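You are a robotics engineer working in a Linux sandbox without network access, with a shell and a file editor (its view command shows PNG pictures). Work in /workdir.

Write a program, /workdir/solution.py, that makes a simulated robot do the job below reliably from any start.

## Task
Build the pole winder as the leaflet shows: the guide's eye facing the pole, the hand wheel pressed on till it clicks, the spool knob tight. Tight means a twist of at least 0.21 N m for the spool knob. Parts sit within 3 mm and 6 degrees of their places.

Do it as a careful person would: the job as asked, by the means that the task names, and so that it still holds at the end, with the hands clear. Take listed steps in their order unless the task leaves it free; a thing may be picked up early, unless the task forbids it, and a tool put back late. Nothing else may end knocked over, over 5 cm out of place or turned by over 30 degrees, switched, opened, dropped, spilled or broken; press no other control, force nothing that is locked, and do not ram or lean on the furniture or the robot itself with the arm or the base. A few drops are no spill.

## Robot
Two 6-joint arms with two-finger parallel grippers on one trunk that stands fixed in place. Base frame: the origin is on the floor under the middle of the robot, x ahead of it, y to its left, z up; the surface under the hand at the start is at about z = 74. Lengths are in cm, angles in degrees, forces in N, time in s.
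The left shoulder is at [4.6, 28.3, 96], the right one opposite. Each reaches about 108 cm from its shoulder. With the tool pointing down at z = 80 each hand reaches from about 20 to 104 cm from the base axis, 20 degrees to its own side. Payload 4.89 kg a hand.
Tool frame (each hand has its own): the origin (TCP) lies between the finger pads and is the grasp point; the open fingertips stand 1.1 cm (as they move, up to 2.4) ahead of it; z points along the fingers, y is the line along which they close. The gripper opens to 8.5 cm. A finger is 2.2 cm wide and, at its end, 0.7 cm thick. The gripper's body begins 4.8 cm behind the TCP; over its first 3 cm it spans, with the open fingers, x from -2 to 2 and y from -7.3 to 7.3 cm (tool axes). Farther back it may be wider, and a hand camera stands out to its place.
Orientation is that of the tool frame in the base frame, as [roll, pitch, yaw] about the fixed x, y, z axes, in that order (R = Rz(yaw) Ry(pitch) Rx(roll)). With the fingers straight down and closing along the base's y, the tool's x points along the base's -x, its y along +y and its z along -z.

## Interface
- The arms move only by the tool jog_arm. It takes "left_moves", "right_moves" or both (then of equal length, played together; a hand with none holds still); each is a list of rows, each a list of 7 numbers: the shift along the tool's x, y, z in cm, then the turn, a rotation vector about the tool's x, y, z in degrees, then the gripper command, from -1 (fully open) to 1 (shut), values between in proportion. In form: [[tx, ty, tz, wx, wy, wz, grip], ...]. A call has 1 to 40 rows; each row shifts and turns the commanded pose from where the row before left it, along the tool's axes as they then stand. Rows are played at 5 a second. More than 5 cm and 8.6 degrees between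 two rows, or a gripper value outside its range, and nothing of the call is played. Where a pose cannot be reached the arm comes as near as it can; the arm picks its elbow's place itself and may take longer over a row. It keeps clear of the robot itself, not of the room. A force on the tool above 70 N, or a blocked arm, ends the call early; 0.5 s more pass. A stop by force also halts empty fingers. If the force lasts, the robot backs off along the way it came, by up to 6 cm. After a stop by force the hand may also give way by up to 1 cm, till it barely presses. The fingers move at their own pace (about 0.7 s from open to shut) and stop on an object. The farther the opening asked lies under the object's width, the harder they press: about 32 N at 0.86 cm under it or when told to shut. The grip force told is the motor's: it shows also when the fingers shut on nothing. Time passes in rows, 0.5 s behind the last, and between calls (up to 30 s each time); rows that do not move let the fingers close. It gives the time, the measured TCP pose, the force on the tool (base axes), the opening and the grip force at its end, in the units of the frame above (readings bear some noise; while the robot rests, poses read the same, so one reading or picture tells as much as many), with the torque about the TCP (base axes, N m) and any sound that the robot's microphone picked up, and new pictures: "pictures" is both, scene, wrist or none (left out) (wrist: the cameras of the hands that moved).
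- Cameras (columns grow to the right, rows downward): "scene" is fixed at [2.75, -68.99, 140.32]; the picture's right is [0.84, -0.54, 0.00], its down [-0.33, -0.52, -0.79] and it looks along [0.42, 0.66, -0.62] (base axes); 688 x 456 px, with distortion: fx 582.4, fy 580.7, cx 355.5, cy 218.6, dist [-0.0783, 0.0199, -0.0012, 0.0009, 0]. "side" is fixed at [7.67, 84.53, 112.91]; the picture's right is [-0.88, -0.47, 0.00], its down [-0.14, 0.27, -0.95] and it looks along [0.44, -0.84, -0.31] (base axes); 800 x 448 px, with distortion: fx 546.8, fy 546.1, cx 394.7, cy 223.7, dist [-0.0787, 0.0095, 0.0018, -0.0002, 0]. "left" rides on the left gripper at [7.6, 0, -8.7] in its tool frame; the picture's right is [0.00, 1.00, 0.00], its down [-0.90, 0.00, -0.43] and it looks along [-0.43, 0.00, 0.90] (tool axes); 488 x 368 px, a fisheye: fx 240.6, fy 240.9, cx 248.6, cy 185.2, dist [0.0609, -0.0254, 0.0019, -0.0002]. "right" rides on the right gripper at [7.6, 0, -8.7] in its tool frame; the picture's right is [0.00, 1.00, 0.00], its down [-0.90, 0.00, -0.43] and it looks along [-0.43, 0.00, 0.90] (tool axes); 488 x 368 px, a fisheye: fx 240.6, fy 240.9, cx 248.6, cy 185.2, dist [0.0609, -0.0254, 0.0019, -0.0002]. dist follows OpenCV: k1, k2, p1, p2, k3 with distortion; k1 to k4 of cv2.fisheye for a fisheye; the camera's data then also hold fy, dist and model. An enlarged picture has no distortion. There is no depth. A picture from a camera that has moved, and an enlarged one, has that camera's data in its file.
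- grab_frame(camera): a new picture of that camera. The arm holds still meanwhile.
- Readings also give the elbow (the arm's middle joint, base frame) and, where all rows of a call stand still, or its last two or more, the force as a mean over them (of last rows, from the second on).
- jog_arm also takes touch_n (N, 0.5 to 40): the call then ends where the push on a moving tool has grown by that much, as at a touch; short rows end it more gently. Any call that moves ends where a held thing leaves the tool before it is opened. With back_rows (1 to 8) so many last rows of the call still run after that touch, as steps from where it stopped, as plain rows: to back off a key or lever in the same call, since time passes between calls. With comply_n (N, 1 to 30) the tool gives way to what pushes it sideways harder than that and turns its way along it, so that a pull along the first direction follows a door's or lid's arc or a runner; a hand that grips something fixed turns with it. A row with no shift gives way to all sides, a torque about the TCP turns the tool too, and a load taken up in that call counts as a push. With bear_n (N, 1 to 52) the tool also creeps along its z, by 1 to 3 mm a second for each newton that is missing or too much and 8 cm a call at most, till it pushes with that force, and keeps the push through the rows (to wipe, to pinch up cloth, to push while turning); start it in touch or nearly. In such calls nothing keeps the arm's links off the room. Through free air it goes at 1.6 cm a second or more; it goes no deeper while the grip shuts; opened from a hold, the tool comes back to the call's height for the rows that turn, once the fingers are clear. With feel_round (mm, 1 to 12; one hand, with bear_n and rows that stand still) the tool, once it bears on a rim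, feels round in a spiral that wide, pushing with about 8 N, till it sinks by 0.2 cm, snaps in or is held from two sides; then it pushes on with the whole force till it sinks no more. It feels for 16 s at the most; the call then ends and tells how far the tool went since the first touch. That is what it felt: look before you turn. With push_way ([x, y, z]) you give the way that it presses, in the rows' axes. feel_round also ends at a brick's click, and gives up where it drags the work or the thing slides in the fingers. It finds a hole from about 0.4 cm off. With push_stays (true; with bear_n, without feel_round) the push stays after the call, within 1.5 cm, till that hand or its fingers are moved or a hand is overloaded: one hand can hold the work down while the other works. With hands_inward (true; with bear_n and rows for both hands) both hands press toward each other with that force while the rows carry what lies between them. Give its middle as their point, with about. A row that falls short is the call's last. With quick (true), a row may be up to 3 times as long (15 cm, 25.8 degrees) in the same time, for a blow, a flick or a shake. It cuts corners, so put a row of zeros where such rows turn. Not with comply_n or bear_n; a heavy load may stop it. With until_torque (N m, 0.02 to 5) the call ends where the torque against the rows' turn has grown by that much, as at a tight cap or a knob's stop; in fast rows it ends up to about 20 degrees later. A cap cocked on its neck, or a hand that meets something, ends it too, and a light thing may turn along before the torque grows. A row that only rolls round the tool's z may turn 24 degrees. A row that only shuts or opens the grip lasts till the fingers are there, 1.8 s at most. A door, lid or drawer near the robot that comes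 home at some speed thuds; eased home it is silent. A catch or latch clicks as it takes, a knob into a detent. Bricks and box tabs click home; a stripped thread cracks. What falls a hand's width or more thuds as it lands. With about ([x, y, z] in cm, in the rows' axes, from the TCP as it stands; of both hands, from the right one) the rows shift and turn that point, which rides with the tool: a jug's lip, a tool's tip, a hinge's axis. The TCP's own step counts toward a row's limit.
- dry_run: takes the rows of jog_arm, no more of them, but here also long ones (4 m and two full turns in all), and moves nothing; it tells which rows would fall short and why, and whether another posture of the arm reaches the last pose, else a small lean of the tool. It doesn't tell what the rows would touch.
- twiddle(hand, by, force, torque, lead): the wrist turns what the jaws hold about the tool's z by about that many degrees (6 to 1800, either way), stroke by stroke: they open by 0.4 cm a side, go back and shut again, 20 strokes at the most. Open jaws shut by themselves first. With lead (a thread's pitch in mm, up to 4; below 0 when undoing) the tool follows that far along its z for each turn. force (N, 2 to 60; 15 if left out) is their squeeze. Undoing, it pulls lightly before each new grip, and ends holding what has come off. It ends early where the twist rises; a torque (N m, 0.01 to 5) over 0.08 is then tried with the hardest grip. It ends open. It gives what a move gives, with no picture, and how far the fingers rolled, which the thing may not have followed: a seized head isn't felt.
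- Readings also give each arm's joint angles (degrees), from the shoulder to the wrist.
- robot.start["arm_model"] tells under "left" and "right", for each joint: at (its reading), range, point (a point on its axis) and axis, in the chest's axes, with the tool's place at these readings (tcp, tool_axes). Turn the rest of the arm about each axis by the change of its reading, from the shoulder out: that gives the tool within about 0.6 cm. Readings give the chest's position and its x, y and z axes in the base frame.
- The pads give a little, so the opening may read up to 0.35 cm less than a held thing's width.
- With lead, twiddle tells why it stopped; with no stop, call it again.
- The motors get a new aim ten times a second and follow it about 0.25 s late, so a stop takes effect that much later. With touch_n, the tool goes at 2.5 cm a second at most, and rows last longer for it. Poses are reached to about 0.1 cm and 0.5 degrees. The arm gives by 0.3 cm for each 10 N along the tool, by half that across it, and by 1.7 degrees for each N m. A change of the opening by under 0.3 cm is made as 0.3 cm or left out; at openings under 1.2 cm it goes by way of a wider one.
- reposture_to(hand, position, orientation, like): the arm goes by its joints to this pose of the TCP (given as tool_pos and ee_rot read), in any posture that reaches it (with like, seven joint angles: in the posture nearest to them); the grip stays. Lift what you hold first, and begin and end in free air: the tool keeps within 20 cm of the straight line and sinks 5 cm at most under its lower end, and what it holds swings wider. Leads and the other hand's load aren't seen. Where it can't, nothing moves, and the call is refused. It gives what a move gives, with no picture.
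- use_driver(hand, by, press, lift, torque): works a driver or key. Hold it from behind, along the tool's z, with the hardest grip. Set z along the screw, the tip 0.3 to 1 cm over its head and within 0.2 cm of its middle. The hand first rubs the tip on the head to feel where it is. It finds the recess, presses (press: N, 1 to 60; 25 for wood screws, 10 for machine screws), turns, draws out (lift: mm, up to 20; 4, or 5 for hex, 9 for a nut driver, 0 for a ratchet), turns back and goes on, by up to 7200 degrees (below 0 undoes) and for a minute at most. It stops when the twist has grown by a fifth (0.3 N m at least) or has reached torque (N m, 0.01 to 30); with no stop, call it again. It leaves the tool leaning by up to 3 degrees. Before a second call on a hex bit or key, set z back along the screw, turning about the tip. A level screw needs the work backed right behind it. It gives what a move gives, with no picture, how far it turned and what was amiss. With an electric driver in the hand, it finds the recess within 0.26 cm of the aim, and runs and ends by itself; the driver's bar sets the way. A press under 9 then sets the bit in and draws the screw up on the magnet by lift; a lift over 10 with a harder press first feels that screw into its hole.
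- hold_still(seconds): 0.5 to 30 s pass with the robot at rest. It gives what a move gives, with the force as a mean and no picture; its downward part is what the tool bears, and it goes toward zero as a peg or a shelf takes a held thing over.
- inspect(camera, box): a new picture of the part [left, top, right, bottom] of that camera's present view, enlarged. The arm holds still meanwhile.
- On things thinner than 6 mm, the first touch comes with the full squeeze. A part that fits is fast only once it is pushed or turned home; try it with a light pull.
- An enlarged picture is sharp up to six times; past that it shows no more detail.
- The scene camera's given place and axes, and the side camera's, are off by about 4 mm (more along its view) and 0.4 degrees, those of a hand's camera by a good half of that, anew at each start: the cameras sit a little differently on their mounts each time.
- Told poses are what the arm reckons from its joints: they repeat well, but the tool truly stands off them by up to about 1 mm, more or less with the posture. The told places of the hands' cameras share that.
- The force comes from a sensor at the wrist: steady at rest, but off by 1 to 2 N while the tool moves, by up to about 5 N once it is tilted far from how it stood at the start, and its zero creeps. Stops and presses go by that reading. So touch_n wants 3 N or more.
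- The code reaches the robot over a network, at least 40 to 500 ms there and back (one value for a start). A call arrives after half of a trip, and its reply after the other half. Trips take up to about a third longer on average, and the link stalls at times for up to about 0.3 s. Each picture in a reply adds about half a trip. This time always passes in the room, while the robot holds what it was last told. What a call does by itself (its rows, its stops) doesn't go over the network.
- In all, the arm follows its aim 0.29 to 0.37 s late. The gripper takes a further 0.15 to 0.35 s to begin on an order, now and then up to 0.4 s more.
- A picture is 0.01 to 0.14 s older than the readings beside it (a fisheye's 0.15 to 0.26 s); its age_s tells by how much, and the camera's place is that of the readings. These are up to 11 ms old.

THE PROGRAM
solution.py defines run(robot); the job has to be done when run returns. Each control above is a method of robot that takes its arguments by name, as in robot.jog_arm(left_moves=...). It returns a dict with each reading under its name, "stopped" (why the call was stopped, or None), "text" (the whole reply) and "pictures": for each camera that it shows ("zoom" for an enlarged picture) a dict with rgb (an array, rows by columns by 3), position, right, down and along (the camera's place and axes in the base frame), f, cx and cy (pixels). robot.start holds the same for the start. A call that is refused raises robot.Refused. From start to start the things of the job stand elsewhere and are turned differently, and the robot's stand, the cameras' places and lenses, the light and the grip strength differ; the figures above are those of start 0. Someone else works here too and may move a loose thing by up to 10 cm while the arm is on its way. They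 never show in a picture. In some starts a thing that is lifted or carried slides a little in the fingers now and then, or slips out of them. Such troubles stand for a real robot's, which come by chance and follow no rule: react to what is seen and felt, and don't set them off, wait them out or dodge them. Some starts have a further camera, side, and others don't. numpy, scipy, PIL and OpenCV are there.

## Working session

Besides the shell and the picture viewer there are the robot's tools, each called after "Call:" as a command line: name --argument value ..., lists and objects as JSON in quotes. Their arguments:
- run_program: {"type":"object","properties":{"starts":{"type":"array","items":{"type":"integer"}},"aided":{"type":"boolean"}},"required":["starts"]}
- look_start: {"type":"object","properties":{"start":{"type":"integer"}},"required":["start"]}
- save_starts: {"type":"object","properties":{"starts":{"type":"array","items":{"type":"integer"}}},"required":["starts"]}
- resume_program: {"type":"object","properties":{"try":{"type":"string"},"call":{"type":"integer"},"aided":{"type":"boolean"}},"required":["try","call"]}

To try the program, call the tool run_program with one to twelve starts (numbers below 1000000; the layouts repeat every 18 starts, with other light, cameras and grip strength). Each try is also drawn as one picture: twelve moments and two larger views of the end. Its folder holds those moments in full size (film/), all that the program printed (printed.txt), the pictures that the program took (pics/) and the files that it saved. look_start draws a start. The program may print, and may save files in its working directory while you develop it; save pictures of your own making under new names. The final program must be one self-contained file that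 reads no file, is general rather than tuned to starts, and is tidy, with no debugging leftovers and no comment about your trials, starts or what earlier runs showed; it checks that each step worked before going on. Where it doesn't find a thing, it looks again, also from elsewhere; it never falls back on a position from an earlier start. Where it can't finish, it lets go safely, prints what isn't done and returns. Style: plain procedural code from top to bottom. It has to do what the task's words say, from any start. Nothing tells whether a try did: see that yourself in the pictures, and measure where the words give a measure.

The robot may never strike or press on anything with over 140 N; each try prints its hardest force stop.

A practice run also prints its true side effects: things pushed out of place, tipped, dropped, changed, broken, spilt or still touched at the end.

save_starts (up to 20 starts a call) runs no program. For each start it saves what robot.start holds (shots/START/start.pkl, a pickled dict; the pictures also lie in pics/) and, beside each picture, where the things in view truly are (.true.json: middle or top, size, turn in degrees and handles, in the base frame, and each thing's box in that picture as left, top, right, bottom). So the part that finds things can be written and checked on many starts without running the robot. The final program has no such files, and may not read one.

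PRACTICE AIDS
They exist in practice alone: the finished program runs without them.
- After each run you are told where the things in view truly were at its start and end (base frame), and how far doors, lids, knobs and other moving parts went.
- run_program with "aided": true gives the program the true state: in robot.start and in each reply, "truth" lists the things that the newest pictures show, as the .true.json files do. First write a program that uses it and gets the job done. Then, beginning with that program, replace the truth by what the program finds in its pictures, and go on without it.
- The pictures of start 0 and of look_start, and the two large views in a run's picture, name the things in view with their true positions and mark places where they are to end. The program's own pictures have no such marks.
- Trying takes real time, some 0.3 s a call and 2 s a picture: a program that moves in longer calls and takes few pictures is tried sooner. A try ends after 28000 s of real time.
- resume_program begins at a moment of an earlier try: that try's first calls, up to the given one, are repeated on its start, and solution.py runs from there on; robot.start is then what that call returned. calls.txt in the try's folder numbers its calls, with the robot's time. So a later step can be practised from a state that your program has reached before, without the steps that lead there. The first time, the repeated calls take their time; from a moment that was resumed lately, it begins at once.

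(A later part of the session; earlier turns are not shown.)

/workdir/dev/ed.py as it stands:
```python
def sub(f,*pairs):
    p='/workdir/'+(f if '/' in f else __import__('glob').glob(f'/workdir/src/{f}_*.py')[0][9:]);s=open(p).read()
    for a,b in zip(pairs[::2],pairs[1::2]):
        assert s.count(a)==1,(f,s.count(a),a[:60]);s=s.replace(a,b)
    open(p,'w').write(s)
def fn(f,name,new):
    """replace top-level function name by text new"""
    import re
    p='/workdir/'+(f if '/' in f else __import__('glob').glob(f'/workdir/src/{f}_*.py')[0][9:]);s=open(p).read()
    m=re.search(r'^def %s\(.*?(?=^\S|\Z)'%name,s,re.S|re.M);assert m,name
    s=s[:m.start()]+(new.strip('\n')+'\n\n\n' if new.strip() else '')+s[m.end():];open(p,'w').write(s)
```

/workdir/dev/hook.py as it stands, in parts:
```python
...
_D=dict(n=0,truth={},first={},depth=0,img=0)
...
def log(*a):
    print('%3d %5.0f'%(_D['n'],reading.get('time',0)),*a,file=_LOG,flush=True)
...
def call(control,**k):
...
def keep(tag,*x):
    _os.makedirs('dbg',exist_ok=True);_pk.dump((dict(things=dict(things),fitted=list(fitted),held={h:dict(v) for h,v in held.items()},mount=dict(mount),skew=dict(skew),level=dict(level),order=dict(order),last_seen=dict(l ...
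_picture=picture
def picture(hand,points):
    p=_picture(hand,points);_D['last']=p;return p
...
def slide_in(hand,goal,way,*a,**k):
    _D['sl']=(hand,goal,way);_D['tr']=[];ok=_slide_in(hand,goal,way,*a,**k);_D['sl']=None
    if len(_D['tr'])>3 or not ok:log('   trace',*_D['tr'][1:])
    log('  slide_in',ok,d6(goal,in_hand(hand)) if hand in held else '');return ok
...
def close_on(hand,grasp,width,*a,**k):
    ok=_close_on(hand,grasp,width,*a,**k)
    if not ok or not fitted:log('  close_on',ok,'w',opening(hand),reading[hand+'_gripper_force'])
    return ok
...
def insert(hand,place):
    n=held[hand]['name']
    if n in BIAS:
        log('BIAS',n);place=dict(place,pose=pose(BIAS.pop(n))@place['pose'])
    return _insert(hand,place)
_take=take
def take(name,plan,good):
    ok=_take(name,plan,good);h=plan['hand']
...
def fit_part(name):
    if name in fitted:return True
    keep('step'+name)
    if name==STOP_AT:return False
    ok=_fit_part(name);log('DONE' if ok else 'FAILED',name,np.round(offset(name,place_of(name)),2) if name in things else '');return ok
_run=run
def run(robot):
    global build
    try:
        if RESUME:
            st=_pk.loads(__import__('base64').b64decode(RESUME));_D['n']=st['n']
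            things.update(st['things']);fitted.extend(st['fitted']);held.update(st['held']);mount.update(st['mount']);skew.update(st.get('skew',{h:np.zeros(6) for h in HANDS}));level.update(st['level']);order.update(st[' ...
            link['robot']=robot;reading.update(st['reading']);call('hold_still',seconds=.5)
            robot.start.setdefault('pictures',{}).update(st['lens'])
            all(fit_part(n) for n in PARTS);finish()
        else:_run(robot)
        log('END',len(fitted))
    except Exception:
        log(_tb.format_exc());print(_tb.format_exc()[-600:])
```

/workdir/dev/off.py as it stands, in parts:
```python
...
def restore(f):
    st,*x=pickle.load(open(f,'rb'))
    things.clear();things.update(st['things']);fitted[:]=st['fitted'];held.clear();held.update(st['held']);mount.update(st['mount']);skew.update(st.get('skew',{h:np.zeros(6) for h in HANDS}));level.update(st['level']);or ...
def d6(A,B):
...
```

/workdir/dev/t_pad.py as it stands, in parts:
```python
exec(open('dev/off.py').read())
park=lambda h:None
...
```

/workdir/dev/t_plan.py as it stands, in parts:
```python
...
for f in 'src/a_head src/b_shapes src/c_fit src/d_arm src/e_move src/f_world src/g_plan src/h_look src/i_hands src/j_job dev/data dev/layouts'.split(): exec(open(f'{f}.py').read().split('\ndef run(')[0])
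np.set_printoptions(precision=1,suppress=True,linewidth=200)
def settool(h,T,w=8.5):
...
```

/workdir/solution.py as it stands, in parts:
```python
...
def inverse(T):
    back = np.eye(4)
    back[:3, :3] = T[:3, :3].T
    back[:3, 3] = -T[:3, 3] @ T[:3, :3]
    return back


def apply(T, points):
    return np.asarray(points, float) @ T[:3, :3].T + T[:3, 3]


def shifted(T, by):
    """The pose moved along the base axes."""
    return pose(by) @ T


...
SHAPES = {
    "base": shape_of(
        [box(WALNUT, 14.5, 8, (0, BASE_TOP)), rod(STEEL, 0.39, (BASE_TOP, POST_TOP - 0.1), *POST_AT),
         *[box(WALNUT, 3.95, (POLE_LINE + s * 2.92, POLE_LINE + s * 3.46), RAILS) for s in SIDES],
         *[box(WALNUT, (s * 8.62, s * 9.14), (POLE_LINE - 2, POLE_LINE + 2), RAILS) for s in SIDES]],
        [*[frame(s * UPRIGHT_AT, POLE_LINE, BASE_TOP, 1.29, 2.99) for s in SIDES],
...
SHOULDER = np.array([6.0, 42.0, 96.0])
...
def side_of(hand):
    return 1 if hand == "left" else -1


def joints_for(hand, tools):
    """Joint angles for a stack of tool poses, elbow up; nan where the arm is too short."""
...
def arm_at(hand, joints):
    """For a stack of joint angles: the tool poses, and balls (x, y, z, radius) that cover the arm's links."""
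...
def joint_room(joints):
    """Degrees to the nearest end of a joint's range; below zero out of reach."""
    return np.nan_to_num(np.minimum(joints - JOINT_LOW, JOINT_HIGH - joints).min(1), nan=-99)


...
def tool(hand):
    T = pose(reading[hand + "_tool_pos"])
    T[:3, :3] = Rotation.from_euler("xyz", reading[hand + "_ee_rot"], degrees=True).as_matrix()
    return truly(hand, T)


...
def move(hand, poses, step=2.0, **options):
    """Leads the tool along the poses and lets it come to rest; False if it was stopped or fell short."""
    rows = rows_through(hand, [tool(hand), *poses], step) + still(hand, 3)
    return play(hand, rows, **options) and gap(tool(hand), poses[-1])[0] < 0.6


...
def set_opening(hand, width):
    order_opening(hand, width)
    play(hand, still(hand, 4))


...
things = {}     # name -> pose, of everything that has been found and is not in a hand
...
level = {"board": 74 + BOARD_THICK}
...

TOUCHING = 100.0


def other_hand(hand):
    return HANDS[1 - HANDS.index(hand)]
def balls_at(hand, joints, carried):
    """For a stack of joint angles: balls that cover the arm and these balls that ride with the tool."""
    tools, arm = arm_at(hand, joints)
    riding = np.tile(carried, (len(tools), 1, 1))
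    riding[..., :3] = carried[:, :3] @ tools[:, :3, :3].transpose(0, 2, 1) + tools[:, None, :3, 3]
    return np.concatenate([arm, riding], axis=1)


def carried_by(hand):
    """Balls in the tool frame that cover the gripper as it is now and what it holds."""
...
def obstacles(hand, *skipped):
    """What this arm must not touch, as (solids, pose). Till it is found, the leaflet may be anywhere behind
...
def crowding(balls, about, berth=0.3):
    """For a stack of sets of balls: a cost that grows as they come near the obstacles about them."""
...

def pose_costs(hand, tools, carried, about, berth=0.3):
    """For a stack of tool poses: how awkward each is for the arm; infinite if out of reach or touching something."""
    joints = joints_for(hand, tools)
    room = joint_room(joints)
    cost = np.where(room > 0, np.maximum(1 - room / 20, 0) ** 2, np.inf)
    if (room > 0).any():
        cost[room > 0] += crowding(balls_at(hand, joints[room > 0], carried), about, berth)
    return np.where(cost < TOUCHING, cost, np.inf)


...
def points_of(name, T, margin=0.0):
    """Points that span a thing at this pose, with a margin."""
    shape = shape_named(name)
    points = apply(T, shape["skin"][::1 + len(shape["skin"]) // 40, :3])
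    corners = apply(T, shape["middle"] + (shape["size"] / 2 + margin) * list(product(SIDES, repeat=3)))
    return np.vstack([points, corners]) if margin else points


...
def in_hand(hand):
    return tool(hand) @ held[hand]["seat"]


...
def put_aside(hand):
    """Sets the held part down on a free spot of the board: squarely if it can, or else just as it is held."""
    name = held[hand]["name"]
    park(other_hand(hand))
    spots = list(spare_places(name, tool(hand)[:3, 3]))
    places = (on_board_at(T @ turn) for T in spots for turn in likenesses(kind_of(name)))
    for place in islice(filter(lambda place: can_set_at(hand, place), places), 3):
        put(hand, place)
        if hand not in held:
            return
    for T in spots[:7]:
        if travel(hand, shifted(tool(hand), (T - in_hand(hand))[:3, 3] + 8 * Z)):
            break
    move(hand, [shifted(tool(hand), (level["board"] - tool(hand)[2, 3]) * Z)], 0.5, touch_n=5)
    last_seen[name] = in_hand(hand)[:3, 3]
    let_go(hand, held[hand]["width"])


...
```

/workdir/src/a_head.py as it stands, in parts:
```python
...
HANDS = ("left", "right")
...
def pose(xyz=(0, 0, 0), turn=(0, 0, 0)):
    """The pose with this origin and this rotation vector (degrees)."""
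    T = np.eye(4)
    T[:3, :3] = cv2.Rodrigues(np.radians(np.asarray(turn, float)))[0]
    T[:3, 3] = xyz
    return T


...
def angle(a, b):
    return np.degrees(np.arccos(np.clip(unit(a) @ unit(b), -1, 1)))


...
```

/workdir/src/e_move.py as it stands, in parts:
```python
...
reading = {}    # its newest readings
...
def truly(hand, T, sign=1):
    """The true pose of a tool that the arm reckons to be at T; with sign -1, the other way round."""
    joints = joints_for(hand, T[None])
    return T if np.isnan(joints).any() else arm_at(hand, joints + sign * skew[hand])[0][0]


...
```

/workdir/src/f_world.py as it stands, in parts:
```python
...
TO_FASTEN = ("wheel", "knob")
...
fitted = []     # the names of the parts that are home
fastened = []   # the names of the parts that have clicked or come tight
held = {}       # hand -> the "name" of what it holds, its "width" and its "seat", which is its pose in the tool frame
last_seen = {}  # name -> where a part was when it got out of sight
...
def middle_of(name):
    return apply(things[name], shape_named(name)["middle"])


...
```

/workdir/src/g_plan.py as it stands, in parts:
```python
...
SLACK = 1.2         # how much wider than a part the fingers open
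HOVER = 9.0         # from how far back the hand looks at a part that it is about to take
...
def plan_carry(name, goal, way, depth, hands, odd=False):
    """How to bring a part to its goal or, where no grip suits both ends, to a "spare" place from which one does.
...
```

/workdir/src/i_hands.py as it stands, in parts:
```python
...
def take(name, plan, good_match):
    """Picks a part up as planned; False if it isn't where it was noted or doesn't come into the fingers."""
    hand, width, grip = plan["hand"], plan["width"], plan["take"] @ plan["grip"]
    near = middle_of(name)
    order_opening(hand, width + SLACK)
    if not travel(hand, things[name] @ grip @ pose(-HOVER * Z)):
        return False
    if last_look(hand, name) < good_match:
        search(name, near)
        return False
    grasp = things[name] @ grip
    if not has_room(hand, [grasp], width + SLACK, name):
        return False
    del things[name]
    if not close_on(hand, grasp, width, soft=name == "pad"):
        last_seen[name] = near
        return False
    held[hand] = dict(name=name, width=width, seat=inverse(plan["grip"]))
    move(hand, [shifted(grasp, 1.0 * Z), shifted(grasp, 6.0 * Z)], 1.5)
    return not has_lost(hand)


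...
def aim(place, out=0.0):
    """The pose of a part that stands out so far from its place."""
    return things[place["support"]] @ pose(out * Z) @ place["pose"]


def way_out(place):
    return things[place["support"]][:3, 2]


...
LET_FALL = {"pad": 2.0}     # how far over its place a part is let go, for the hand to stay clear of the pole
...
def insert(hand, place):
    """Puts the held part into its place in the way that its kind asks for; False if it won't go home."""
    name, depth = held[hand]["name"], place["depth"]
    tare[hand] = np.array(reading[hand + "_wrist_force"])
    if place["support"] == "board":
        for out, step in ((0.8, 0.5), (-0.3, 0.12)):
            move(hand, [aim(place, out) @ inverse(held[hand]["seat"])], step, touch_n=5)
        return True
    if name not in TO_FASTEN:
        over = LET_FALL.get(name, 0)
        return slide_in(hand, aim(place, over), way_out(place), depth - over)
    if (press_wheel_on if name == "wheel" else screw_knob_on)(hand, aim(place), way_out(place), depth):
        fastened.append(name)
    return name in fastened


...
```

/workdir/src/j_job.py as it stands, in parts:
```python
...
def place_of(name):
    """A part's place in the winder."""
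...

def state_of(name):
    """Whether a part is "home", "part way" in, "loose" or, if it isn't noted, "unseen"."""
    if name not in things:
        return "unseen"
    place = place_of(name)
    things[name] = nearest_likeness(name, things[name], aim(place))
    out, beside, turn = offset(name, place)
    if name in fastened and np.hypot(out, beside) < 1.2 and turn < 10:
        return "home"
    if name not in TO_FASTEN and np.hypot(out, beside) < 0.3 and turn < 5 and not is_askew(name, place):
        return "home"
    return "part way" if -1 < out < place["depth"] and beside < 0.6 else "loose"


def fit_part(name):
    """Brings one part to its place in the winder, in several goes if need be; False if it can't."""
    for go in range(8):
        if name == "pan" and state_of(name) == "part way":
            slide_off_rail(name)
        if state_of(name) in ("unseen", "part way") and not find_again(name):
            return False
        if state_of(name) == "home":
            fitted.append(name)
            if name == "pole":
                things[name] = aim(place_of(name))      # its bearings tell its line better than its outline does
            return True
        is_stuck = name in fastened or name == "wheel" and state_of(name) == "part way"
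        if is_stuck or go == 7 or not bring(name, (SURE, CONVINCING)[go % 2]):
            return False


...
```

```bash
cd /workdir && cat dev/ed.py && cat dev/build.py && cat > /tmp/e1.py <<'EOF'
exec(open('dev/ed.py').read())
sub('g','''def pose_costs(hand, tools, carried, about, berth=0.3):''','''def cramping(hand, balls):
    """For a stack of an arm's sets of balls: a cost that grows as the hand nears its own shoulder and upper arm."""
    riding, room = balls[:, ARM_BALLS:], np.inf
    for end in (SHOULDER * [1, side_of(hand), 1], balls[:, 5:6, :3]):
        bone, off = end - balls[:, :1, :3], riding[..., :3] - balls[:, :1, :3]
        share = np.clip((off * bone).sum(2) / (bone * bone).sum(2), 0, 1)[..., None]
        room = np.minimum(room, (np.linalg.norm(off - share * bone, axis=2) - riding[..., 3]).min(1))
    return np.maximum(1 - (room - OWN_BERTH) / 3, 0) ** 2 + TOUCHING * (room < OWN_BERTH)


def pose_costs(hand, tools, carried, about, berth=0.3):''')
sub('g','''        cost[room > 0] += crowding(balls_at(hand, joints[room > 0], carried), about, berth)
''','''        balls = balls_at(hand, joints[room > 0], carried)
        cost[room > 0] += crowding(balls, about, berth) + cramping(hand, balls)
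''')
sub('g','''TOUCHING = 100.0
''','''TOUCHING = 100.0
ARM_BALLS = 18      # how many balls cover an arm's links; the first six are the upper arm
OWN_BERTH = 9.0     # how far the robot keeps a hand from the middle lines of its shoulder and upper arm
''')
fn('g','route','''def raisings(hand, tools, height):
    """Ways to bring tool poses up to a height, as joint angles: by tipping the arm up and, where that would bring
    the hand to the shoulder, by going up and outward."""
    outward = (tools[:, :3, 3] - SHOULDER * [1, side_of(hand), 1]) * [1, 1, 0]
    out, rise = np.linalg.norm(outward, axis=1, keepdims=True), np.maximum(height - tools[:, 2:3, 3], 0)
    tipped = joints_for(hand, tools) - np.degrees(rise / out) * [0, 1, 0, 1, 0, 0]
    shifts = rise * Z + np.clip(36 - out, 0, rise) * outward / out
    moved = joints_for(hand, np.array([shifted(T, by) for T, by in zip(tools, shifts)]))
    is_near = (out < 36) & (rise > 0) & (joint_room(moved)[:, None] > 0)
    return [tipped, np.where(is_near, moved, tipped)] if is_near.any() else [tipped]


def route(hand, goal):
    """Tool poses that lead to the goal, by even turns of the joints and as high as need be; None if none do."""
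    tools = np.array([tool(hand), goal])
    ends = joints_for(hand, tools)
    if np.isnan(ends).any() or joint_room(ends)[1] < 0:
        return None
    about, routes = obstacles(hand), []
    for height in level["board"] + np.array([16, 21, 27, 34, 42, 0]):
        for raised in raisings(hand, tools, height):
            stops = [ends[0], *raised, ends[1]]
            joints = np.vstack([np.linspace(a, b, int(np.abs((b - a) / [1, 1, 1, 2, 2, 4]).max() / 1.2) + 2)[1:]
                                for a, b in zip(stops, stops[1:])])
            balls = balls_at(hand, joints, carried_by(hand))
            cost = crowding(balls, about, 2.5) + cramping(hand, balls)
            if np.all(cost[np.argmax(cost < TOUCHING):] < TOUCHING) and not (routes and height == level["board"]):
                routes.append((cost.sum() + 0.06 * len(joints), len(routes), joints))
    return arm_at(hand, min(routes)[2])[0] if routes else None
''')
sub('i','''    move(hand, [shifted(tool(hand), (level["board"] - tool(hand)[2, 3]) * Z)], 0.5, touch_n=5)
    last_seen''','''    spot, limit = apply(inverse(things["board"]), in_hand(hand)[:3, 3]), SHAPES["board"]["size"] / 2 - 3
    over = shifted(tool(hand), things["board"][:3, :2] @ (np.clip(spot[:2], -limit[:2], limit[:2]) - spot[:2]))
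    move(hand, [over, shifted(over, (level["board"] - over[2, 3]) * Z)], 0.5, touch_n=5)
    last_seen''')
EOF
python /tmp/e1.py; ls runs/040_start196 runs/041_start0 runs/039_start196 | head -50; ls runs/*/dbg/*refitpan*.pkl | wc -l
```

```text
def sub(f,*pairs):
    p='/workdir/'+(f if '/' in f else __import__('glob').glob(f'/workdir/src/{f}_*.py')[0][9:]);s=open(p).read()
    for a,b in zip(pairs[::2],pairs[1::2]):
        assert s.count(a)==1,(f,s.count(a),a[:60]);s=s.replace(a,b)
    open(p,'w').write(s)
def fn(f,name,new):
    """replace top-level function name by text new"""
    import re
    p='/workdir/'+(f if '/' in f else __import__('glob').glob(f'/workdir/src/{f}_*.py')[0][9:]);s=open(p).read()
    m=re.search(r'^def %s\(.*?(?=^\S|\Z)'%name,s,re.S|re.M);assert m,name
    s=s[:m.start()]+(new.strip('\n')+'\n\n\n' if new.strip() else '')+s[m.end():];open(p,'w').write(s)
import sys,glob,pickle,base64,re
# usage: build.py final | dev [stop_at] [state.pkl]
src=''.join(open(f).read() for f in sorted(glob.glob('src/*.py')))
if sys.argv[1]=='final':open('solution.py','w').write(src);sys.exit()
stop=sys.argv[2] if len(sys.argv)>2 else '';res=''
if len(sys.argv)>3:
    st=pickle.load(open(sys.argv[3],'rb'))[0];st['n']=int(sys.argv[3].split('/')[-1][:3])
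    st['lens']={h:dict(p,rgb=p['rgb']*0) for h,p in pickle.load(open('shots/0/start.pkl','rb'))['pictures'].items() if h in('left','right')}
    import numpy as np
    for p in st['lens'].values():p['rgb']=np.zeros((368,488,0),np.uint8)
    res=base64.b64encode(pickle.dumps(st)).decode();print('resume at call',st['n'])
open('solution.py','w').write(src+f'\nSTOP_AT={stop!r}\nBIAS={__import__("os").environ.get("BIAS","dict()")}\nRESUME={res!r}\nDROP={float(__import__("os").environ.get("DROP",0))}\n'+open('dev/hook.py').read())
runs/039_start196:
calls.txt
film
film.png
pics
printed.txt
solution.py

runs/040_start196:
calls.txt
film
film.png
pics
printed.txt
solution.py

runs/041_start0:
calls.txt
film
film.png
pics
printed.txt
solution.py
83
```

```bash
cd /workdir && export OMP_NUM_THREADS=1; cat > /tmp/e2.py <<'EOF'
exec(open('dev/ed.py').read())
sub('f','''fastened = []   # the names of the parts that have clicked or come tight
''','''felt_home = {}  # name -> whether the part was felt to seat, click or come tight when it was last put in
''')
sub('i','''    if name not in TO_FASTEN:
        over = LET_FALL.get(name, 0)
        return slide_in(hand, aim(place, over), way_out(place), depth - over)
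    if (press_wheel_on if name == "wheel" else screw_knob_on)(hand, aim(place), way_out(place), depth):
        fastened.append(name)
    return name in fastened
''','''    over, put_in = LET_FALL.get(name, 0), {"wheel": press_wheel_on, "knob": screw_knob_on}.get(name, slide_in)
    felt_home[name] = put_in(hand, aim(place, over), way_out(place), depth - over)
    return felt_home[name]
''')
sub('i','''    del things[name]
    if not close_on(hand, grasp''','''    del things[name]
    felt_home[name] = False
    if not close_on(hand, grasp''')
sub('j','''    if name in fastened and np.hypot(out, beside) < 1.2 and turn < 10:
        return "home"
''','''    if is_fastened(name) and np.hypot(out, beside) < 1.2 and turn < 10:
        return "home"
    if name == "pan" and not felt_home.get(name):
        return "loose"      # if it fell there, it may rest on a side rail, which the pictures hardly show
''')
sub('j','''def state_of(name):''','''def is_fastened(name):
    return name in TO_FASTEN and felt_home.get(name)


def state_of(name):''')
sub('j','''is_stuck = name in fastened or''','''is_stuck = is_fastened(name) or''')
sub('dev/hook.py','fastened=list(fastened)','felt_home=dict(felt_home)',"fastened.extend(st.get('fastened',[]))","felt_home.update(st.get('felt_home',{n:True for n in st['fitted']}))")
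sub('dev/off.py',"fastened[:]=st.get('fastened',[])","felt_home.clear();felt_home.update(st.get('felt_home',{n:True for n in st['fitted']}))")
EOF
python /tmp/e2.py; grep -n "fastened" src/*.py; sed -i 's/^np.set_printoptions(precision=1,suppress=True,linewidth=200)$/&;skew.update({h:np.zeros(6) for h in HANDS})/' dev/t_plan.py
(python dev/t_plan.py 0 1 2 3 4 5 6 7 8 > /tmp/p1.txt 2>&1 &) ; python dev/t_plan.py 9 10 11 12 13 14 15 16 17 > /tmp/p2.txt 2>&1; sleep 20; cat /tmp/p1.txt /tmp/p2.txt
```

```text
src/j_job.py:68:def is_fastened(name):
src/j_job.py:79:    if is_fastened(name) and np.hypot(out, beside) < 1.2 and turn < 10:
src/j_job.py:100:        is_stuck = is_fastened(name) or name == "wheel" and state_of(name) == "part way"
0: upr R1.8/15,15 upr R0.3 pan L1.4 bea R3.3/15,15 bea R0.9 pol L0.3 kee R3.5/15,15 kee R2.0 whe R3.6/45,45 steady 0.0 pad L1.5 spo L0.3 kno L1.8 gui L0.8/15,15 30s
1: upr R0.8/15,15 upr R0.3 pan L1.4 bea L1.9/15,15 bea R0.9 pol L0.3 kee L2.4 kee R2.0 whe R3.6/45,45 steady 0.0 pad L1.3/11,15 spo L0.3 kno L1.9 gui L0.3 27s
2: upr R0.3 upr R3.1/30,30 pan L1.4 bea R0.9 bea R8.3/45,45 pol L0.3 kee R2.0 kee R4.4/30,30 whe* R4.3 whe L3.6/45,45 steady 0.0 pad L1.9 spo L0.8/15,15 kno L2.7 gui L0.3 52s
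3: upr L1.0 upr R0.3 pan R1.4 bea L1.6 bea R0.9 pol L2.9/33,15 kee L2.5 kee R2.0 whe R3.6/45,45 steady 0.0 pad L1.2 spo L1.8/30,30 kno* L3.2/15,15 kno L1.9 gui L0.7/15,15 35s
4: upr L1.5/15,15 upr R0.4 pan L1.4 bea L2.5/15,15 bea R0.9 pol L0.3 kee L4.2/30,30 kee R2.0 whe R3.6/45,45 steady 0.0 pad L1.2 spo L0.7/15,15 kno L1.9 gui L0.3 28s
5: upr L3.2/30,30 upr R0.4 pan L2.1 bea L5.1/30,30 bea R0.9 pol L0.3 kee R8.3/45,45 kee R2.0 whe R3.8/45,47 steady 0.0 pad L3.0/14,30 spo L0.4 kno L2.2 gui L0.5 26s
6: upr L1.3/15,15 upr R0.4 pan L1.4 bea L2.0/15,15 bea R0.9 pol L0.3 kee L5.1/30,30 kee R2.0 whe R3.6/45,45 steady 0.0 pad L1.8 spo L1.0/15,15 kno* L3.9/15,15 kno L1.9 gui L0.3 55s
7: upr L2.4/15,15 upr R0.3 pan L1.4 bea* R2.3 bea L1.4 bea R1.0 pol L0.3 kee* R4.1 kee L2.4/15,15 kee R2.4/15,15 whe R3.7/45,45 steady 0.0 pad L3.0/15,15 spo L1.5/15,15 kno L2.3 gui L0.8 34s
8: upr L0.8/15,15 upr R0.5 pan L1.4 bea L3.1/15,15 bea R1.0 pol L0.3 kee L7.9/45,45 kee R2.0 whe R3.6/45,45 steady 0.0 pad L1.2 spo L0.7/15,15 kno* L4.0/15,15 kno L1.9 gui L0.3 57s
9: upr L1.9/15,15 upr R0.3 pan L1.6 bea R5.7/30,30 bea R1.5/15,15 pol L0.3 kee R4.1/30,30 kee R2.2 whe R3.6/45,45 steady 0.0 pad L2.0 spo L0.7/15,15 kno* L8.5/23,60 kno L1.9 gui L0.7 60s
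10: upr R0.7/15,15 upr R0.3 pan R1.4 bea R1.6/15,15 bea R1.0 pol L0.4 kee R2.4/15,15 kee R2.0 whe R3.6/45,45 steady 0.0 pad L1.2 spo L0.3 kno L1.9 gui L1.1/15,15 29s
11: upr L0.3 upr R0.7/15,15 pan L1.4 bea L1.9/15,15 bea R1.7/15,15 pol L0.3 kee L3.4/15,15 kee R2.4/15,15 whe R3.6/45,45 steady 0.0 pad L2.6/15,15 spo L0.3 kno L1.9 gui L0.3 28s
12: upr L0.9 upr R0.3 pan L1.4 bea L2.6/15,15 bea R0.9 pol L0.3 kee R4.9/30,30 kee R2.0 whe R3.6/45,45 steady 0.0 pad L1.3 spo L0.5 kno L1.9 gui L0.3 28s
13: upr R1.3/15,15 upr R0.3 pan R1.5 bea R2.3/15,15 bea R0.9 pol L0.3 kee R2.9/15,15 kee R2.0 whe R3.6/45,45 steady 0.0 pad L1.2 spo L0.3 kno L2.0 gui L0.7/15,15 29s
14: upr L0.7/15,15 upr R0.3 pan L1.4 bea L2.5 bea R0.9 pol L0.3 kee L3.9/15,15 kee R2.0 whe R3.6/45,45 steady 0.0 pad L1.5/14,15 spo L0.3 kno L1.9 gui L0.3 29s
15: upr L1.1/15,15 upr R0.5 pan L1.4 bea L2.3/15,15 bea R1.1 pol L0.3 kee L4.8/30,30 kee R2.1 whe R3.6/45,45 steady 0.0 pad L1.2 spo L0.7/15,15 kno L2.1 gui L0.3 27s
16: upr R0.3 upr* R1.1 upr L0.8/15,15 pan L1.4 bea R0.9 bea* R2.4 bea L1.5/15,15 pol L0.3 kee R2.0 kee* R4.0 kee L2.4/15,15 whe* R4.9/15,15 whe L3.8/45,47 steady 0.3 pad L3.4 spo L0.7/15,15 kno* L10.9/20,60 kno L2.2 gui L1.7/15,15 89s
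17: upr R0.3 upr R1.7/15,15 pan R1.5 bea R0.9 bea R6.5/30,30 pol L0.6 kee R2.0 kee R2.5/15,15 whe* R4.1 whe L3.6/45,45 steady 0.0 pad L3.0/15,15 spo L1.3/15,15 kno* L3.7/15,15 kno R2.3 gui L0.3 92s
```

```bash
cd /workdir && sed -n 405,424p runs/039_start196/calls.txt | cut -c1-260; cat runs/040_start196/printed.txt | cut -c1-600 | head -20; cat runs/040_start196/solution.py | head -30; ls runs/*/dbg/*stepknob.pkl | tr '\n' ' '
```

```text
405 1166.6 s inspect
406 1166.8 s inspect
407 1174.2 s jog_arm
408 1178.0 s jog_arm
409 1211.6 s jog_arm
410 1211.7 s inspect
411 1215.4 s jog_arm
412 1219.0 s jog_arm
413 1220.9 s jog_arm
414 1223.5 s jog_arm
415 1225.1 s jog_arm
416 1226.3 s jog_arm
417 1227.5 s jog_arm
418 1228.6 s jog_arm
419 1229.8 s jog_arm
420 1231.0 s jog_arm
421 1232.2 s jog_arm
422 1233.4 s jog_arm
423 1234.6 s jog_arm
424 1235.7 s jog_arm
start 1226.3 3.12 31.9 [20.63, 35.22, 88.23] [-178.2, -25.9, -176.7] [0.0, 1.0, -2.0] None [([19.7, 35.1, 86.1], 33)]
time: 1226.3
left_tool_pos: [20.63, 35.22, 88.23]
left_ee_rot: [-178.2, -25.9, -176.7]
left_wrist_force: [0.1, 0.9, -1.7]
left_moment: [-0.12, 0.08, 0.04]
left_width: 3.12
left_gripper_force: 31.9
left_joint angles: [-19.2, -31.0, 0.0, 148.5, 92.1, 95.2, -14.3]
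left_elbow: [-14.39, 34.19, 132.41]
left hand out of reach, approached as far as the arm can: row 1 (row 1: the arm would meet the robot's body; short by 1.3 cm and 0.0 degrees)
right_tool_pos: [43.99, -42.98, 111.85]
right_ee_rot: [179.7, -0.1, 179.8]
right_wrist_force: [-0.5, 0.1, -0.8]
right_moment: [-0.02, -0.04, 0.03]
right_width: 6.2
right_gripper_force: 0.1
right_joint angles: [-22.3, -18.7, 0.0, 109.0, 90.1, 89.8, -22.1]
right_elbow: [-6.3, -36.21, 136.3]
left joints allow a turn about the tool's z of: [30.0, 0.0]
import numpy as np
from scipy.spatial.transform import Rotation as R
def run(robot):
    def show(tag,r):
        t=[(x['centre'],x['tilt']) for x in r.get('truth',[]) if 'knob' in x['name']]
        print(tag,r['time'],r['left_width'],r['left_gripper_force'],r['left_tool_pos'],r['left_ee_rot'],np.round(r['left_wrist_force'],0).tolist(),r['stopped'],t);return r
    r=show('start',robot.start);print(r['text'])
    show('pic',robot.inspect(camera='left',box=[170,150,330,310]))
    r=show('hold',robot.hold_still(seconds=1))
    up=R.from_euler('xyz',r['left_ee_rot'],degrees=True).as_matrix().T@[0,0,1]
    z=[[0.]*6+[1.]]
    for _ in range(2):r=show('lift',robot.jog_arm(left_moves=[[*map(float,.5*up),0.,0.,0.,1.]]*4+z*3,pictures='wrist'))
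    show('pic',robot.inspect(camera='left',box=[170,150,330,310]))
runs/016_start0/dbg/261_stepknob.pkl runs/019_start41/dbg/348_stepknob.pkl runs/019_start45/dbg/367_stepknob.pkl runs/020_start55/dbg/538_stepknob.pkl runs/020_start56/dbg/411_stepknob.pkl runs/020_start57/dbg/328_stepknob.pkl runs/020_start61/dbg/338_stepknob.pkl runs/020_start67/dbg/279_stepknob.pkl runs/020_start68/dbg/289_stepknob.pkl runs/020_start70/dbg/337_stepknob.pkl runs/021_start72/dbg/376_stepknob.pkl runs/021_start78/dbg/352_stepknob.pkl runs/021_start81/dbg/384_stepknob.pkl runs/021_start82/dbg/355_stepknob.pkl runs/021_start83/dbg/326_stepknob.pkl runs/021_start84/dbg/331_stepknob.pkl runs/022_start100/dbg/449_stepknob.pkl runs/022_start101/dbg/441_stepknob.pkl runs/022_start104/dbg/422_stepknob.pkl runs/022_start105/dbg/388_stepknob.pkl runs/022_start95/dbg/443_stepknob.pkl runs/024_start128/dbg/329_stepknob.pkl runs/024_start129/dbg/337_stepknob.pkl runs/024_start132/dbg/337_stepknob.pkl runs/024_start133/dbg/438_stepknob.pkl runs/024_start134/dbg/348_stepknob.pkl runs/024_start135/dbg/343_stepknob.pkl runs/024_start140/dbg/309_stepknob.pkl runs/024_start143/dbg/336_stepknob.pkl runs/026_start152/dbg/311_stepknob.pkl runs/026_start153/dbg/321_stepknob.pkl runs/026_start154/dbg/304_stepknob.pkl runs/026_start155/dbg/308_stepknob.pkl runs/026_start157/dbg/309_stepknob.pkl runs/026_start158/dbg/342_stepknob.pkl runs/026_start159/dbg/327_stepknob.pkl runs/026_start160/dbg/436_stepknob.pkl runs/027_start161/dbg/449_stepknob.pkl runs/027_start162/dbg/374_stepknob.pkl runs/027_start163/dbg/603_stepknob.pkl runs/027_start164/dbg/607_stepknob.pkl runs/027_start165/dbg/414_stepknob.pkl runs/027_start166/dbg/470_stepknob.pkl runs/027_start167/dbg/524_stepknob.pkl runs/027_start168/dbg/498_stepknob.pkl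 runs/028_start156/dbg/353_stepknob.pkl runs/028_start164/dbg/347_stepknob.pkl runs/028_start169/dbg/394_stepknob.pkl runs/030_start170/dbg/442_stepknob.pkl runs/030_start171/dbg/360_stepknob.pkl runs/030_start172/dbg/319_stepknob.pkl runs/030_start173/dbg/339_stepknob.pkl runs/030_start174/dbg/350_stepknob.pkl runs/030_start175/dbg/362_stepknob.pkl runs/030_start176/dbg/317_stepknob.pkl runs/030_start178/dbg/403_stepknob.pkl runs/030_start179/dbg/350_stepknob.pkl runs/030_start180/dbg/340_stepknob.pkl runs/030_start181/dbg/327_stepknob.pkl 
```

```bash
cd /workdir && export OMP_NUM_THREADS=1; cat > /tmp/t4.py <<'EOF'
exec(open('dev/off.py').read())
def settool(h,T,w=8.5):
    T=truly(h,T,-1);reading[h+'_tool_pos']=T[:3,3];reading[h+'_ee_rot']=Rotation.from_matrix(T[:3,:3]).as_euler('xyz',degrees=True);reading[h+'_width']=w
def own(h,Ts):
    global OWN_BERTH
    B=balls_at(h,joints_for(h,np.array(Ts)),carried_by(h));k=OWN_BERTH;OWN_BERTH=50;c=cramping(h,B)-TOUCHING;OWN_BERTH=k
    return (50+3*(1-np.sqrt(c))).min()
T=pose((20.63,35.22,88.23));T[:3,:3]=Rotation.from_euler('xyz',[-178.2,-25.9,-176.7],degrees=True).as_matrix();settool('left',T,3.12);print('fail pose',own('left',[T]))
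files=sorted(glob.glob('runs/0[23]*/dbg/*stepknob.pkl')+glob.glob('runs/0[23]*/dbg/*steppad.pkl')+glob.glob('runs/038*/dbg/*stepupright1.pkl'))
done=0
for f in files:
    restore(f);name='pad' if 'steppad' in f else 'knob'
    if name not in things or np.linalg.norm(middle_of(name)[:2]-(6,42))>33:continue
    done+=1
    if done%2!=int(sys.argv[1]):continue
    for h in HANDS:settool(h,pose((44,side_of(h)*43,112),180*Y))
    pl=place_of(name);G=aim(pl,LET_FALL.get(name,0));p=plan_carry(name,G,way_out(pl),pl['depth'],HANDS)
    s=f'{f[5:17]} {name} {middle_of(name).round(0)} tilt {angle(things[name][:3,2],Z):.0f}'
    if not p:print(s,'NO PLAN',flush=True);continue
    h=p['hand'];g=things[name]@p['take']@p['grip'];reading[h+'_width']=p['width']+SLACK
    r=route(h,g@pose(-HOVER*Z));s+=' %s cost %.1f in %s'%('SPARE' if 'spare' in p else '',p['cost'],'NONE' if r is None else '%.1f'%own(h,r))
    s+=' grasp %.1f'%own(h,[g,g@pose(-HOVER*Z),shifted(g,6*Z)])
    del things[name];held[h]=dict(name=name,width=p['width'],seat=inverse(p['grip']));settool(h,shifted(g,6*Z),p['width'])
    E=p.get('spare',G);r=route(h,shifted(E,12*Z)@p['put']@p['grip']);s+=' out %s'%('NONE' if r is None else '%.1f'%own(h,r))
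    print(s,flush=True)
EOF
(timeout 400 python /tmp/t4.py 0 > /tmp/p1.txt 2>&1 &) ; timeout 400 python /tmp/t4.py 1 > /tmp/p2.txt 2>&1; sleep 15; cat /tmp/p1.txt /tmp/p2.txt
```

```text
fail pose 7.524861630997478
020_start70/ pad [25. 20. 75.] tilt 29  cost 3.1 in 17.9 grasp 18.7 out 19.2
021_start78/ knob [32. 44. 76.] tilt 0 SPARE cost 3.9 in 19.1 grasp 16.5 out 17.1
021_start83/ pad [36. 43. 75.] tilt 0  cost 2.6 in 23.8 grasp 21.3 out 21.9
024_start132 knob [32. 44. 76.] tilt 0 SPARE cost 3.9 in 19.0 grasp 16.4 out 17.0
024_start134 knob [31. 51. 76.] tilt 0 SPARE cost 4.0 in 18.6 grasp 16.0 out 16.6
026_start152 knob [31. 51. 76.] tilt 0 SPARE cost 4.0 in 18.5 grasp 15.9 out 16.5
026_start155 pad [36. 42. 75.] tilt 0  cost 2.6 in 23.8 grasp 21.3 out 21.9
026_start160 knob [25. 37. 75.] tilt 36 SPARE cost 10.3 in 13.0 grasp 11.5 out 12.1
028_start169 pad [25. 21. 75.] tilt 0  cost 3.0 in 17.7 grasp 17.3 out 17.9
030_start171 knob [29. 37. 75.] tilt 46 SPARE cost 9.4 in 17.1 grasp 14.5 out 15.1
030_start178 pad [25. 19. 75.] tilt 29  cost 2.9 in 20.3 grasp 18.7 out 19.3
038_start171 knob [29. 37. 75.] tilt 46 SPARE cost 9.8 in 17.9 grasp 15.1 out 15.7
fail pose 7.524861630997478
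020_start61/ pad [25. 21. 75.] tilt 0  cost 3.2 in 16.9 grasp 16.9 out 17.5
020_start70/ knob [25. 37. 75.] tilt 36 SPARE cost 9.9 in 12.8 grasp 11.4 out 12.0
021_start81/ knob [29. 37. 75.] tilt 45 SPARE cost 8.8 in 17.7 grasp 14.9 out 15.5
022_start101 pad [36. 42. 75.] tilt 0  cost 2.6 in 23.8 grasp 21.3 out 21.8
024_start133 pad [25. 21. 75.] tilt 0  cost 3.0 in 17.7 grasp 17.3 out 17.9
024_start135 knob [29. 37. 75.] tilt 46 SPARE cost 10.0 in 16.8 grasp 14.3 out 14.8
026_start153 knob [29. 37. 75.] tilt 46 SPARE cost 9.2 in 16.9 grasp 14.4 out 14.9
026_start160 pad [25. 20. 75.] tilt 29  cost 3.1 in 17.8 grasp 18.6 out 19.1
027_start168 knob [32. 44. 76.] tilt 0 SPARE cost 3.9 in 19.0 grasp 16.5 out 17.0
030_start170 knob [30. 51. 76.] tilt 0 SPARE cost 3.9 in 18.6 grasp 16.0 out 16.6
030_start173 pad [36. 42. 75.] tilt 0  cost 2.7 in 23.8 grasp 21.3 out 21.8
030_start178 knob [25. 37. 75.] tilt 35 SPARE cost 10.0 in 13.0 grasp 11.6 out 12.2
038_start178 knob [25. 37. 75.] tilt 34 NO PLAN
```

```bash
cd /workdir && cat > /tmp/e3.py <<'EOF'
exec(open('dev/ed.py').read())
sub('dev/hook.py',"""place=dict(place,pose=pose(BIAS.pop(n))@place['pose'])
""","""place=dict(place,pose=pose(BIAS.pop(n))@place['pose'])
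        if BIAS.get('fall'):
            move(hand,[aim(place,0.9)@inverse(held[hand]['seat'])],0.5);set_opening(hand,held[hand]['width']+1);r=call('hold_still',seconds=1);picture(hand,points_of(n,aim(place),2));log('FELL',[(t['centre'],t['tilt']) for t in _D['truth'] if 'pan' in t['name']]);return False
""","""    if name==STOP_AT:return False
""","""    if name==STOP_AT and not(BIAS.get('fall') and np.linalg.norm(middle_of('knob')[:2]-(25,37))<3):return False
""")
EOF
python /tmp/e3.py; BIAS="dict(pan=(0,.3,0),fall=1)" python dev/build.py dev "bearing 1"; python -c "import ast;ast.parse(open('solution.py').read())"
```

```text
(no output)
```

Call:
run_program --starts '[196,198,201]' --aided true

```text
start 196: the program ran to its end; ended at 1663 s after 512 calls; force stops 0; side effects: none; picture: runs/043_start196/film.png
truly, at the start (base frame, cm): winder base middle [38.2, 15.0, 79.8], turned 88.0 degrees; drip pan middle [51.4, 6.3, 75.9], turned -92.0 degrees; upright middle [38.1, -12.0, 80.3], turned -160.0 degrees; bearing middle [44.5, -9.0, 76.0], turned -24.0 degrees; keeper middle [30.9, -10.6, 75.6], turned -92.0 degrees; upright middle [49.2, -30.5, 80.3], turned -2.0 degrees; bearing middle [51.5, -15.9, 76.0], turned 73.0 degrees; keeper middle [35.6, -21.3, 75.6], turned 25.0 degrees; wrapped pole middle [51.6, 36.0, 77.9], turned -2.0 degrees; felt brake pad middle [25.1, 19.6, 75.3], turned -78.0 degrees; twine spool middle [37.5, 50.0, 77.6], turned 164.0 degrees; twine guide middle [39.2, 32.6, 79.3], turned -92.0 degrees; hand wheel middle [32.1, -30.6, 76.3], turned -93.0 degrees; spool knob middle [24.7, 36.8, 75.2], turned 19.0 degrees; winder leaflet middle [71.2, 21.1, 87.3], turned -98.0 degrees; winder board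 middle [40.0, 10.1, 74.4], turned -92.0 degrees
truly, at the end (base frame, cm): winder base middle [38.2, 15.0, 79.8], turned 88.0 degrees; drip pan middle [34.5, 15.1, 78.5], turned -92.0 degrees; upright middle [34.2, 3.6, 81.1], turned -92.0 degrees; bearing middle [34.2, 3.5, 84.4], turned -92.0 degrees; keeper middle [35.0, 26.6, 86.2], turned 88.0 degrees; upright middle [35.0, 26.6, 81.1], turned -92.0 degrees; bearing middle [35.0, 26.5, 84.4], turned 88.0 degrees; keeper middle [34.2, 3.6, 86.2], turned 88.0 degrees; wrapped pole middle [34.7, 15.7, 84.8], turned 178.0 degrees; felt brake pad middle [42.6, 9.3, 78.0], turned -103.0 degrees; twine spool middle [42.6, 9.3, 81.2], turned 101.0 degrees; twine guide middle [42.9, 20.3, 80.1], turned -92.0 degrees; hand wheel middle [35.1, 30.0, 84.8], turned -2.0 degrees; spool knob middle [42.6, 9.3, 84.8], turned 3.0 degrees; pole rest middle [51.4, 36.8, 75.7], turned -92.0 degrees
The pole winder is built.

start 198: the program ran to its end; ended at 512 s after 152 calls; force stops 0; side effects: none; picture: runs/043_start198/film.png
truly, at the start (base frame, cm): winder base middle [47.5, 1.0, 79.8], turned -90.0 degrees; drip pan middle [62.3, -6.7, 75.9], turned 93.0 degrees; upright middle [58.0, -21.0, 80.3], turned 170.0 degrees; bearing middle [48.8, -18.3, 76.0], turned 115.0 degrees; keeper middle [41.5, -20.0, 75.6], turned -90.0 degrees; upright middle [44.3, -28.9, 80.3], turned -99.0 degrees; bearing middle [49.3, -34.4, 76.0], turned 42.0 degrees; keeper middle [53.5, -40.1, 75.6], turned -109.0 degrees; wrapped pole middle [60.8, 27.3, 77.9], turned 0.0 degrees; felt brake pad middle [42.0, 38.1, 75.4], turned -136.0 degrees; twine spool middle [52.0, 31.2, 77.6], turned 59.0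 degrees; twine guide middle [48.5, 23.5, 79.3], turned -90.0 degrees; hand wheel middle [41.5, -36.0, 76.3], turned -90.0 degrees; spool knob middle [53.4, 40.9, 75.7], turned -128.0 degrees; winder board middle [50.0, 1.0, 74.4], turned -90.0 degrees; pole rest middle [60.5, 28.0, 75.7], turned -90.0 degrees
truly, at the end (base frame, cm): winder base middle [47.5, 1.0, 79.8], turned -90.0 degrees; drip pan middle [51.0, 1.0, 78.5], turned 90.0 degrees; upright middle [51.1, 12.6, 81.1], turned 90.0 degrees; bearing middle [48.8, -18.3, 76.0], turned 115.0 degrees; keeper middle [41.5, -20.0, 75.6], turned -90.0 degrees; upright middle [51.1, -10.4, 81.1], turned -90.0 degrees; bearing middle [49.3, -34.4, 76.0], turned 42.0 degrees; keeper middle [53.5, -40.1, 75.6], turned -109.0 degrees; wrapped pole middle [60.8, 27.3, 77.9], turned 0.0 degrees; felt brake pad middle [42.0, 38.1, 75.4], turned -136.0 degrees; twine spool middle [52.0, 31.2, 77.6], turned 59.0 degrees; twine guide middle [48.5, 23.5, 79.3], turned -90.0 degrees; hand wheel middle [41.5, -36.0, 76.3], turned -90.0 degrees; spool knob middle [53.4, 40.9, 75.7], turned -128.0 degrees
Not done: bearing 1, bearing 2, pole, keeper 1, keeper 2, wheel, pad, spool, knob, guide

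start 201: the program ran to its end; ended at 565 s after 184 calls; force stops 0; side effects: none; picture: runs/043_start201/film.png
truly, at the start (base frame, cm): winder base middle [77.9, 3.5, 79.8], turned -135.0 degrees; drip pan middle [85.3, -8.9, 75.9], turned -135.0 degrees; upright middle [70.7, -16.7, 80.3], turned -160.0 degrees; bearing middle [65.7, -12.3, 76.0], turned -115.0 degrees; keeper middle [61.3, -7.7, 75.6], turned -62.0 degrees; upright middle [61.0, -19.3, 80.3], turned 77.0 degrees; bearing middle [58.7, -25.6, 76.0], turned -133.0 degrees; keeper middle [44.6, -22.5, 75.6], turned 30.0 degrees; wrapped pole middle [105.9, 12.5, 77.9], turned -45.0 degrees; felt brake pad middle [84.0, 26.6, 75.4], turned 117.0 degrees; twine spool middle [104.6, 33.5, 77.6], turned -20.0 degrees; twine guide middle [94.5, 18.6, 79.3], turned -135.0 degrees; hand wheel middle [52.2, -20.8, 76.3], turned 32.0 degrees; spool knob middle [97.6, 40.3, 75.7], turned -49.0 degrees; winder board middle [79.6, 1.7, 74.4], turned -135.0 degrees
truly, at the end (base frame, cm): winder base middle [77.9, 3.5, 79.8], turned -135.0 degrees; drip pan middle [80.4, 0.9, 78.5], turned -135.0 degrees; upright middle [72.3, -7.2, 81.1], turned -135.0 degrees; bearing middle [65.8, -12.3, 76.0], turned -115.0 degrees; keeper middle [61.3, -7.7, 75.6], turned -62.0 degrees; upright middle [88.6, 9.0, 81.1], turned 44.0 degrees; bearing middle [58.7, -25.6, 76.0], turned -133.0 degrees; keeper middle [44.6, -22.5, 75.6], turned 30.0 degrees; wrapped pole middle [105.9, 12.5, 77.9], turned -45.0 degrees; felt brake pad middle [84.0, 26.6, 75.4], turned 117.0 degrees; twine spool middle [104.6, 33.5, 77.6], turned -20.0 degrees; twine guide middle [94.5, 18.6, 79.3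], turned -135.0 degrees; hand wheel middle [52.2, -20.8, 76.3], turned 32.0 degrees; spool knob middle [97.6, 40.3, 75.7], turned -49.0 degrees
Not done: bearing 1, bearing 2, pole, keeper 1, keeper 2, wheel, pad, spool, knob, guide
```

```bash
cd /workdir; for s in 198 201 196; do echo "== $s"; awk '/PLAN pan/{p=1} p{print} /DONE pan|FAILED pan/{exit}' runs/043_start$s/log.txt | cut -c1-190; done; awk '/DONE spool/{p=1} p{print}' runs/043_start196/log.txt | cut -c1-170; grep -c "travel failed\|no route" runs/043_start*/log.txt
```

```text
== 198
107   388 PLAN pan ('left', 'w', 5.6, 'cost 1.5', 'tilt 0', '') 1s
109   395   last_look q 0.86 [-0.04 -0.   -0.01  0.    0.05 -0.02]
120   423   sight q 0.91 2 slip [-0.05 -0.01 -0.07  0.04] w 5.6
120   423 BIAS pan
123   433    . r hold_still 1 F [-2.  2.  2.] w 6.84  
124   433 FELL [([51.3, 1.0, 78.9], 8)]
124   433    NOT holding 6.64 0.1
129   439   refit pan  q 0.90 [0.01 0.33 0.31 5.95 0.63 0.24]
131   452 PLAN pan ('left', 'w', 5.6, 'cost 1.7', 'tilt 6', '') 1s
133   458   last_look q 0.90 [-0.01 -0.01  0.19  0.84 -0.53 -0.06]
142   480   sight q 0.92 2 slip [-0.06 -0.04  0.15 -0.23] w 5.6
145   492   slide_in True [-0.   -0.01  0.06 -0.16 -0.13 -0.04]
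150   498   refit pan  q 0.92 [-0.01 -0.05  0.05 -0.09 -0.14  0.02]
150   498 DONE pan [0.03 0.1  0.38]
== 201
139   445 PLAN pan ('right', 'w', 5.6, 'cost 1.4', 'tilt 0', '') 1s
141   451   last_look q 0.87 [-0.02  0.02 -0.01 -0.   -0.04  0.04]
152   475   sight q 0.72 2 slip [-0.02 -0.12  0.26 -0.22] w 5.6
152   475 BIAS pan
155   489    . r hold_still 1 F [0. 0. 1.] w 6.61  
156   489 FELL [([80.6, 0.7, 78.9], 8)]
156   489    NOT holding 6.61 0.1
161   493   refit pan  q 0.92 [ 0.1  -0.38  0.27 -6.25 -0.17  0.06]
163   505 PLAN pan ('left', 'w', 5.6, 'cost 1.7', 'tilt 7', '') 1s
165   512   last_look q 0.90 [ 0.09 -0.04 -0.12  0.59 -0.71 -0.13]
174   532   sight q 0.83 2 slip [-0.05  0.07 -0.17  0.53] w 5.6
177   546   slide_in True [-0.03 -0.    0.03  0.07 -0.22 -0.28]
182   551   refit pan  q 0.87 [-0.01 -0.03  0.06 -0.99 -0.12 -0.18]
182   551 DONE pan [0.06 0.02 0.66]
== 196
124   393 PLAN pan ('left', 'w', 5.6, 'cost 1.4', 'tilt 0', '') 1s
126   398   last_look q 0.86 [ 0.02 -0.    0.02 -0.   -0.03 -0.06]
137   426   sight q 0.73 2 slip [ 0.03  0.03 -0.02 -0.3 ] w 5.6
137   426 BIAS pan
140   439    . r hold_still 1 F [1. 1. 0.] w 6.84  
141   439 FELL [([34.4, 15.1, 78.9], 7)]
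141   439    NOT holding 6.6 0.2
146   444   refit pan  q 0.88 [-0.01  0.26  0.3   6.45 -0.61 -0.53]
148   457 PLAN pan ('left', 'w', 5.6, 'cost 1.6', 'tilt 6', '') 1s
150   461   last_look q 0.90 [-0.02  0.03  0.14  0.33  0.45  0.33]
159   483   sight q 0.78 2 slip [ 0.02 -0.    0.03  0.04] w 5.6
161   496   slide_in True [-0.03  0.06  0.06 -0.48 -0.05  0.07]
166   501   refit pan  q 0.87 [ 0.01  0.07 -0.05  0.09 -0.72 -0.16]
166   501 DONE pan [-0.07  0.11  0.36]
445  1303 DONE spool [-0.01  0.05  0.16]
447  1318 PLAN knob ('left', 'w', 3.14, 'cost 10.1', 'tilt 25', 'SPARE') 35s
449  1351   last_look q 0.90 [ 0.06 -0.03  0.02  0.01 -0.6   0.42]
458  1374   sight q 0.75 1 slip [0.03 0.08 0.06 0.43] w 3.12
460  1382    . l  5 F [-1.  2.  1.] w 3.12 11: touch 
464  1386   refit knob  q 0.85 [ 0.09  0.03 -0.1  -0.05 -0.35  0.  ]
465  1392 PLAN knob ('left', 'w', 3.14, 'cost 2.2', 'tilt 0', '') 5s
467  1401   last_look q 0.76 [-0.02  0.03 -0.   -0.    0.    0.37]
478  1426   sight q 0.85 2 slip [-0.02 -0.05  0.    0.5 ] w 3.12
480  1433   slide_in True [-0.01  0.04  0.07  0.17 -0.09  0.15]
481  1489    . l twiddle 900 0.3255 1.25 F [0. 1. 0.] w 4.72  {'fingers rolled': 900.0, 'strokes': 6}
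482  1555    . l twiddle 900 0.3255 1.25 F [0. 1. 0.] w 4.72  {'fingers rolled': 900.0, 'strokes': 7}
483  1594    . l twiddle 900 0.3255 1.25 F [1. 1. 0.] w 4.72 the twist at the wrist rose to the torque asked for {'fingers rolled': 293.0, 'strokes': 5}
488  1598   refit knob  q 0.87 [ 0.    0.   -0.03  0.1   0.58  0.  ]
488  1598 DONE knob [-0.03  0.    0.58]
490  1608 PLAN guide ('left', 'w', 1.6, 'cost 1.6', 'tilt 15', '') 1s
492  1613   last_look q 0.89 [ 0.05 -0.04 -0.   -0.    0.02 -0.49]
503  1638   sight q 0.84 2 slip [-0.03  0.09  0.01  0.73] w 1.59
505  1647   slide_in True [-0.    0.01 -0.03 -0.22 -0.14 -0.18]
510  1652   refit guide  q 0.86 [ 0.04 -0.01 -0.07  0.12 -0.23 -0.27]
510  1652 DONE guide [-0.07  0.05  0.37]
512  1663 END 13
runs/043_start196/log.txt:1
runs/043_start198/log.txt:0
runs/043_start201/log.txt:1
```

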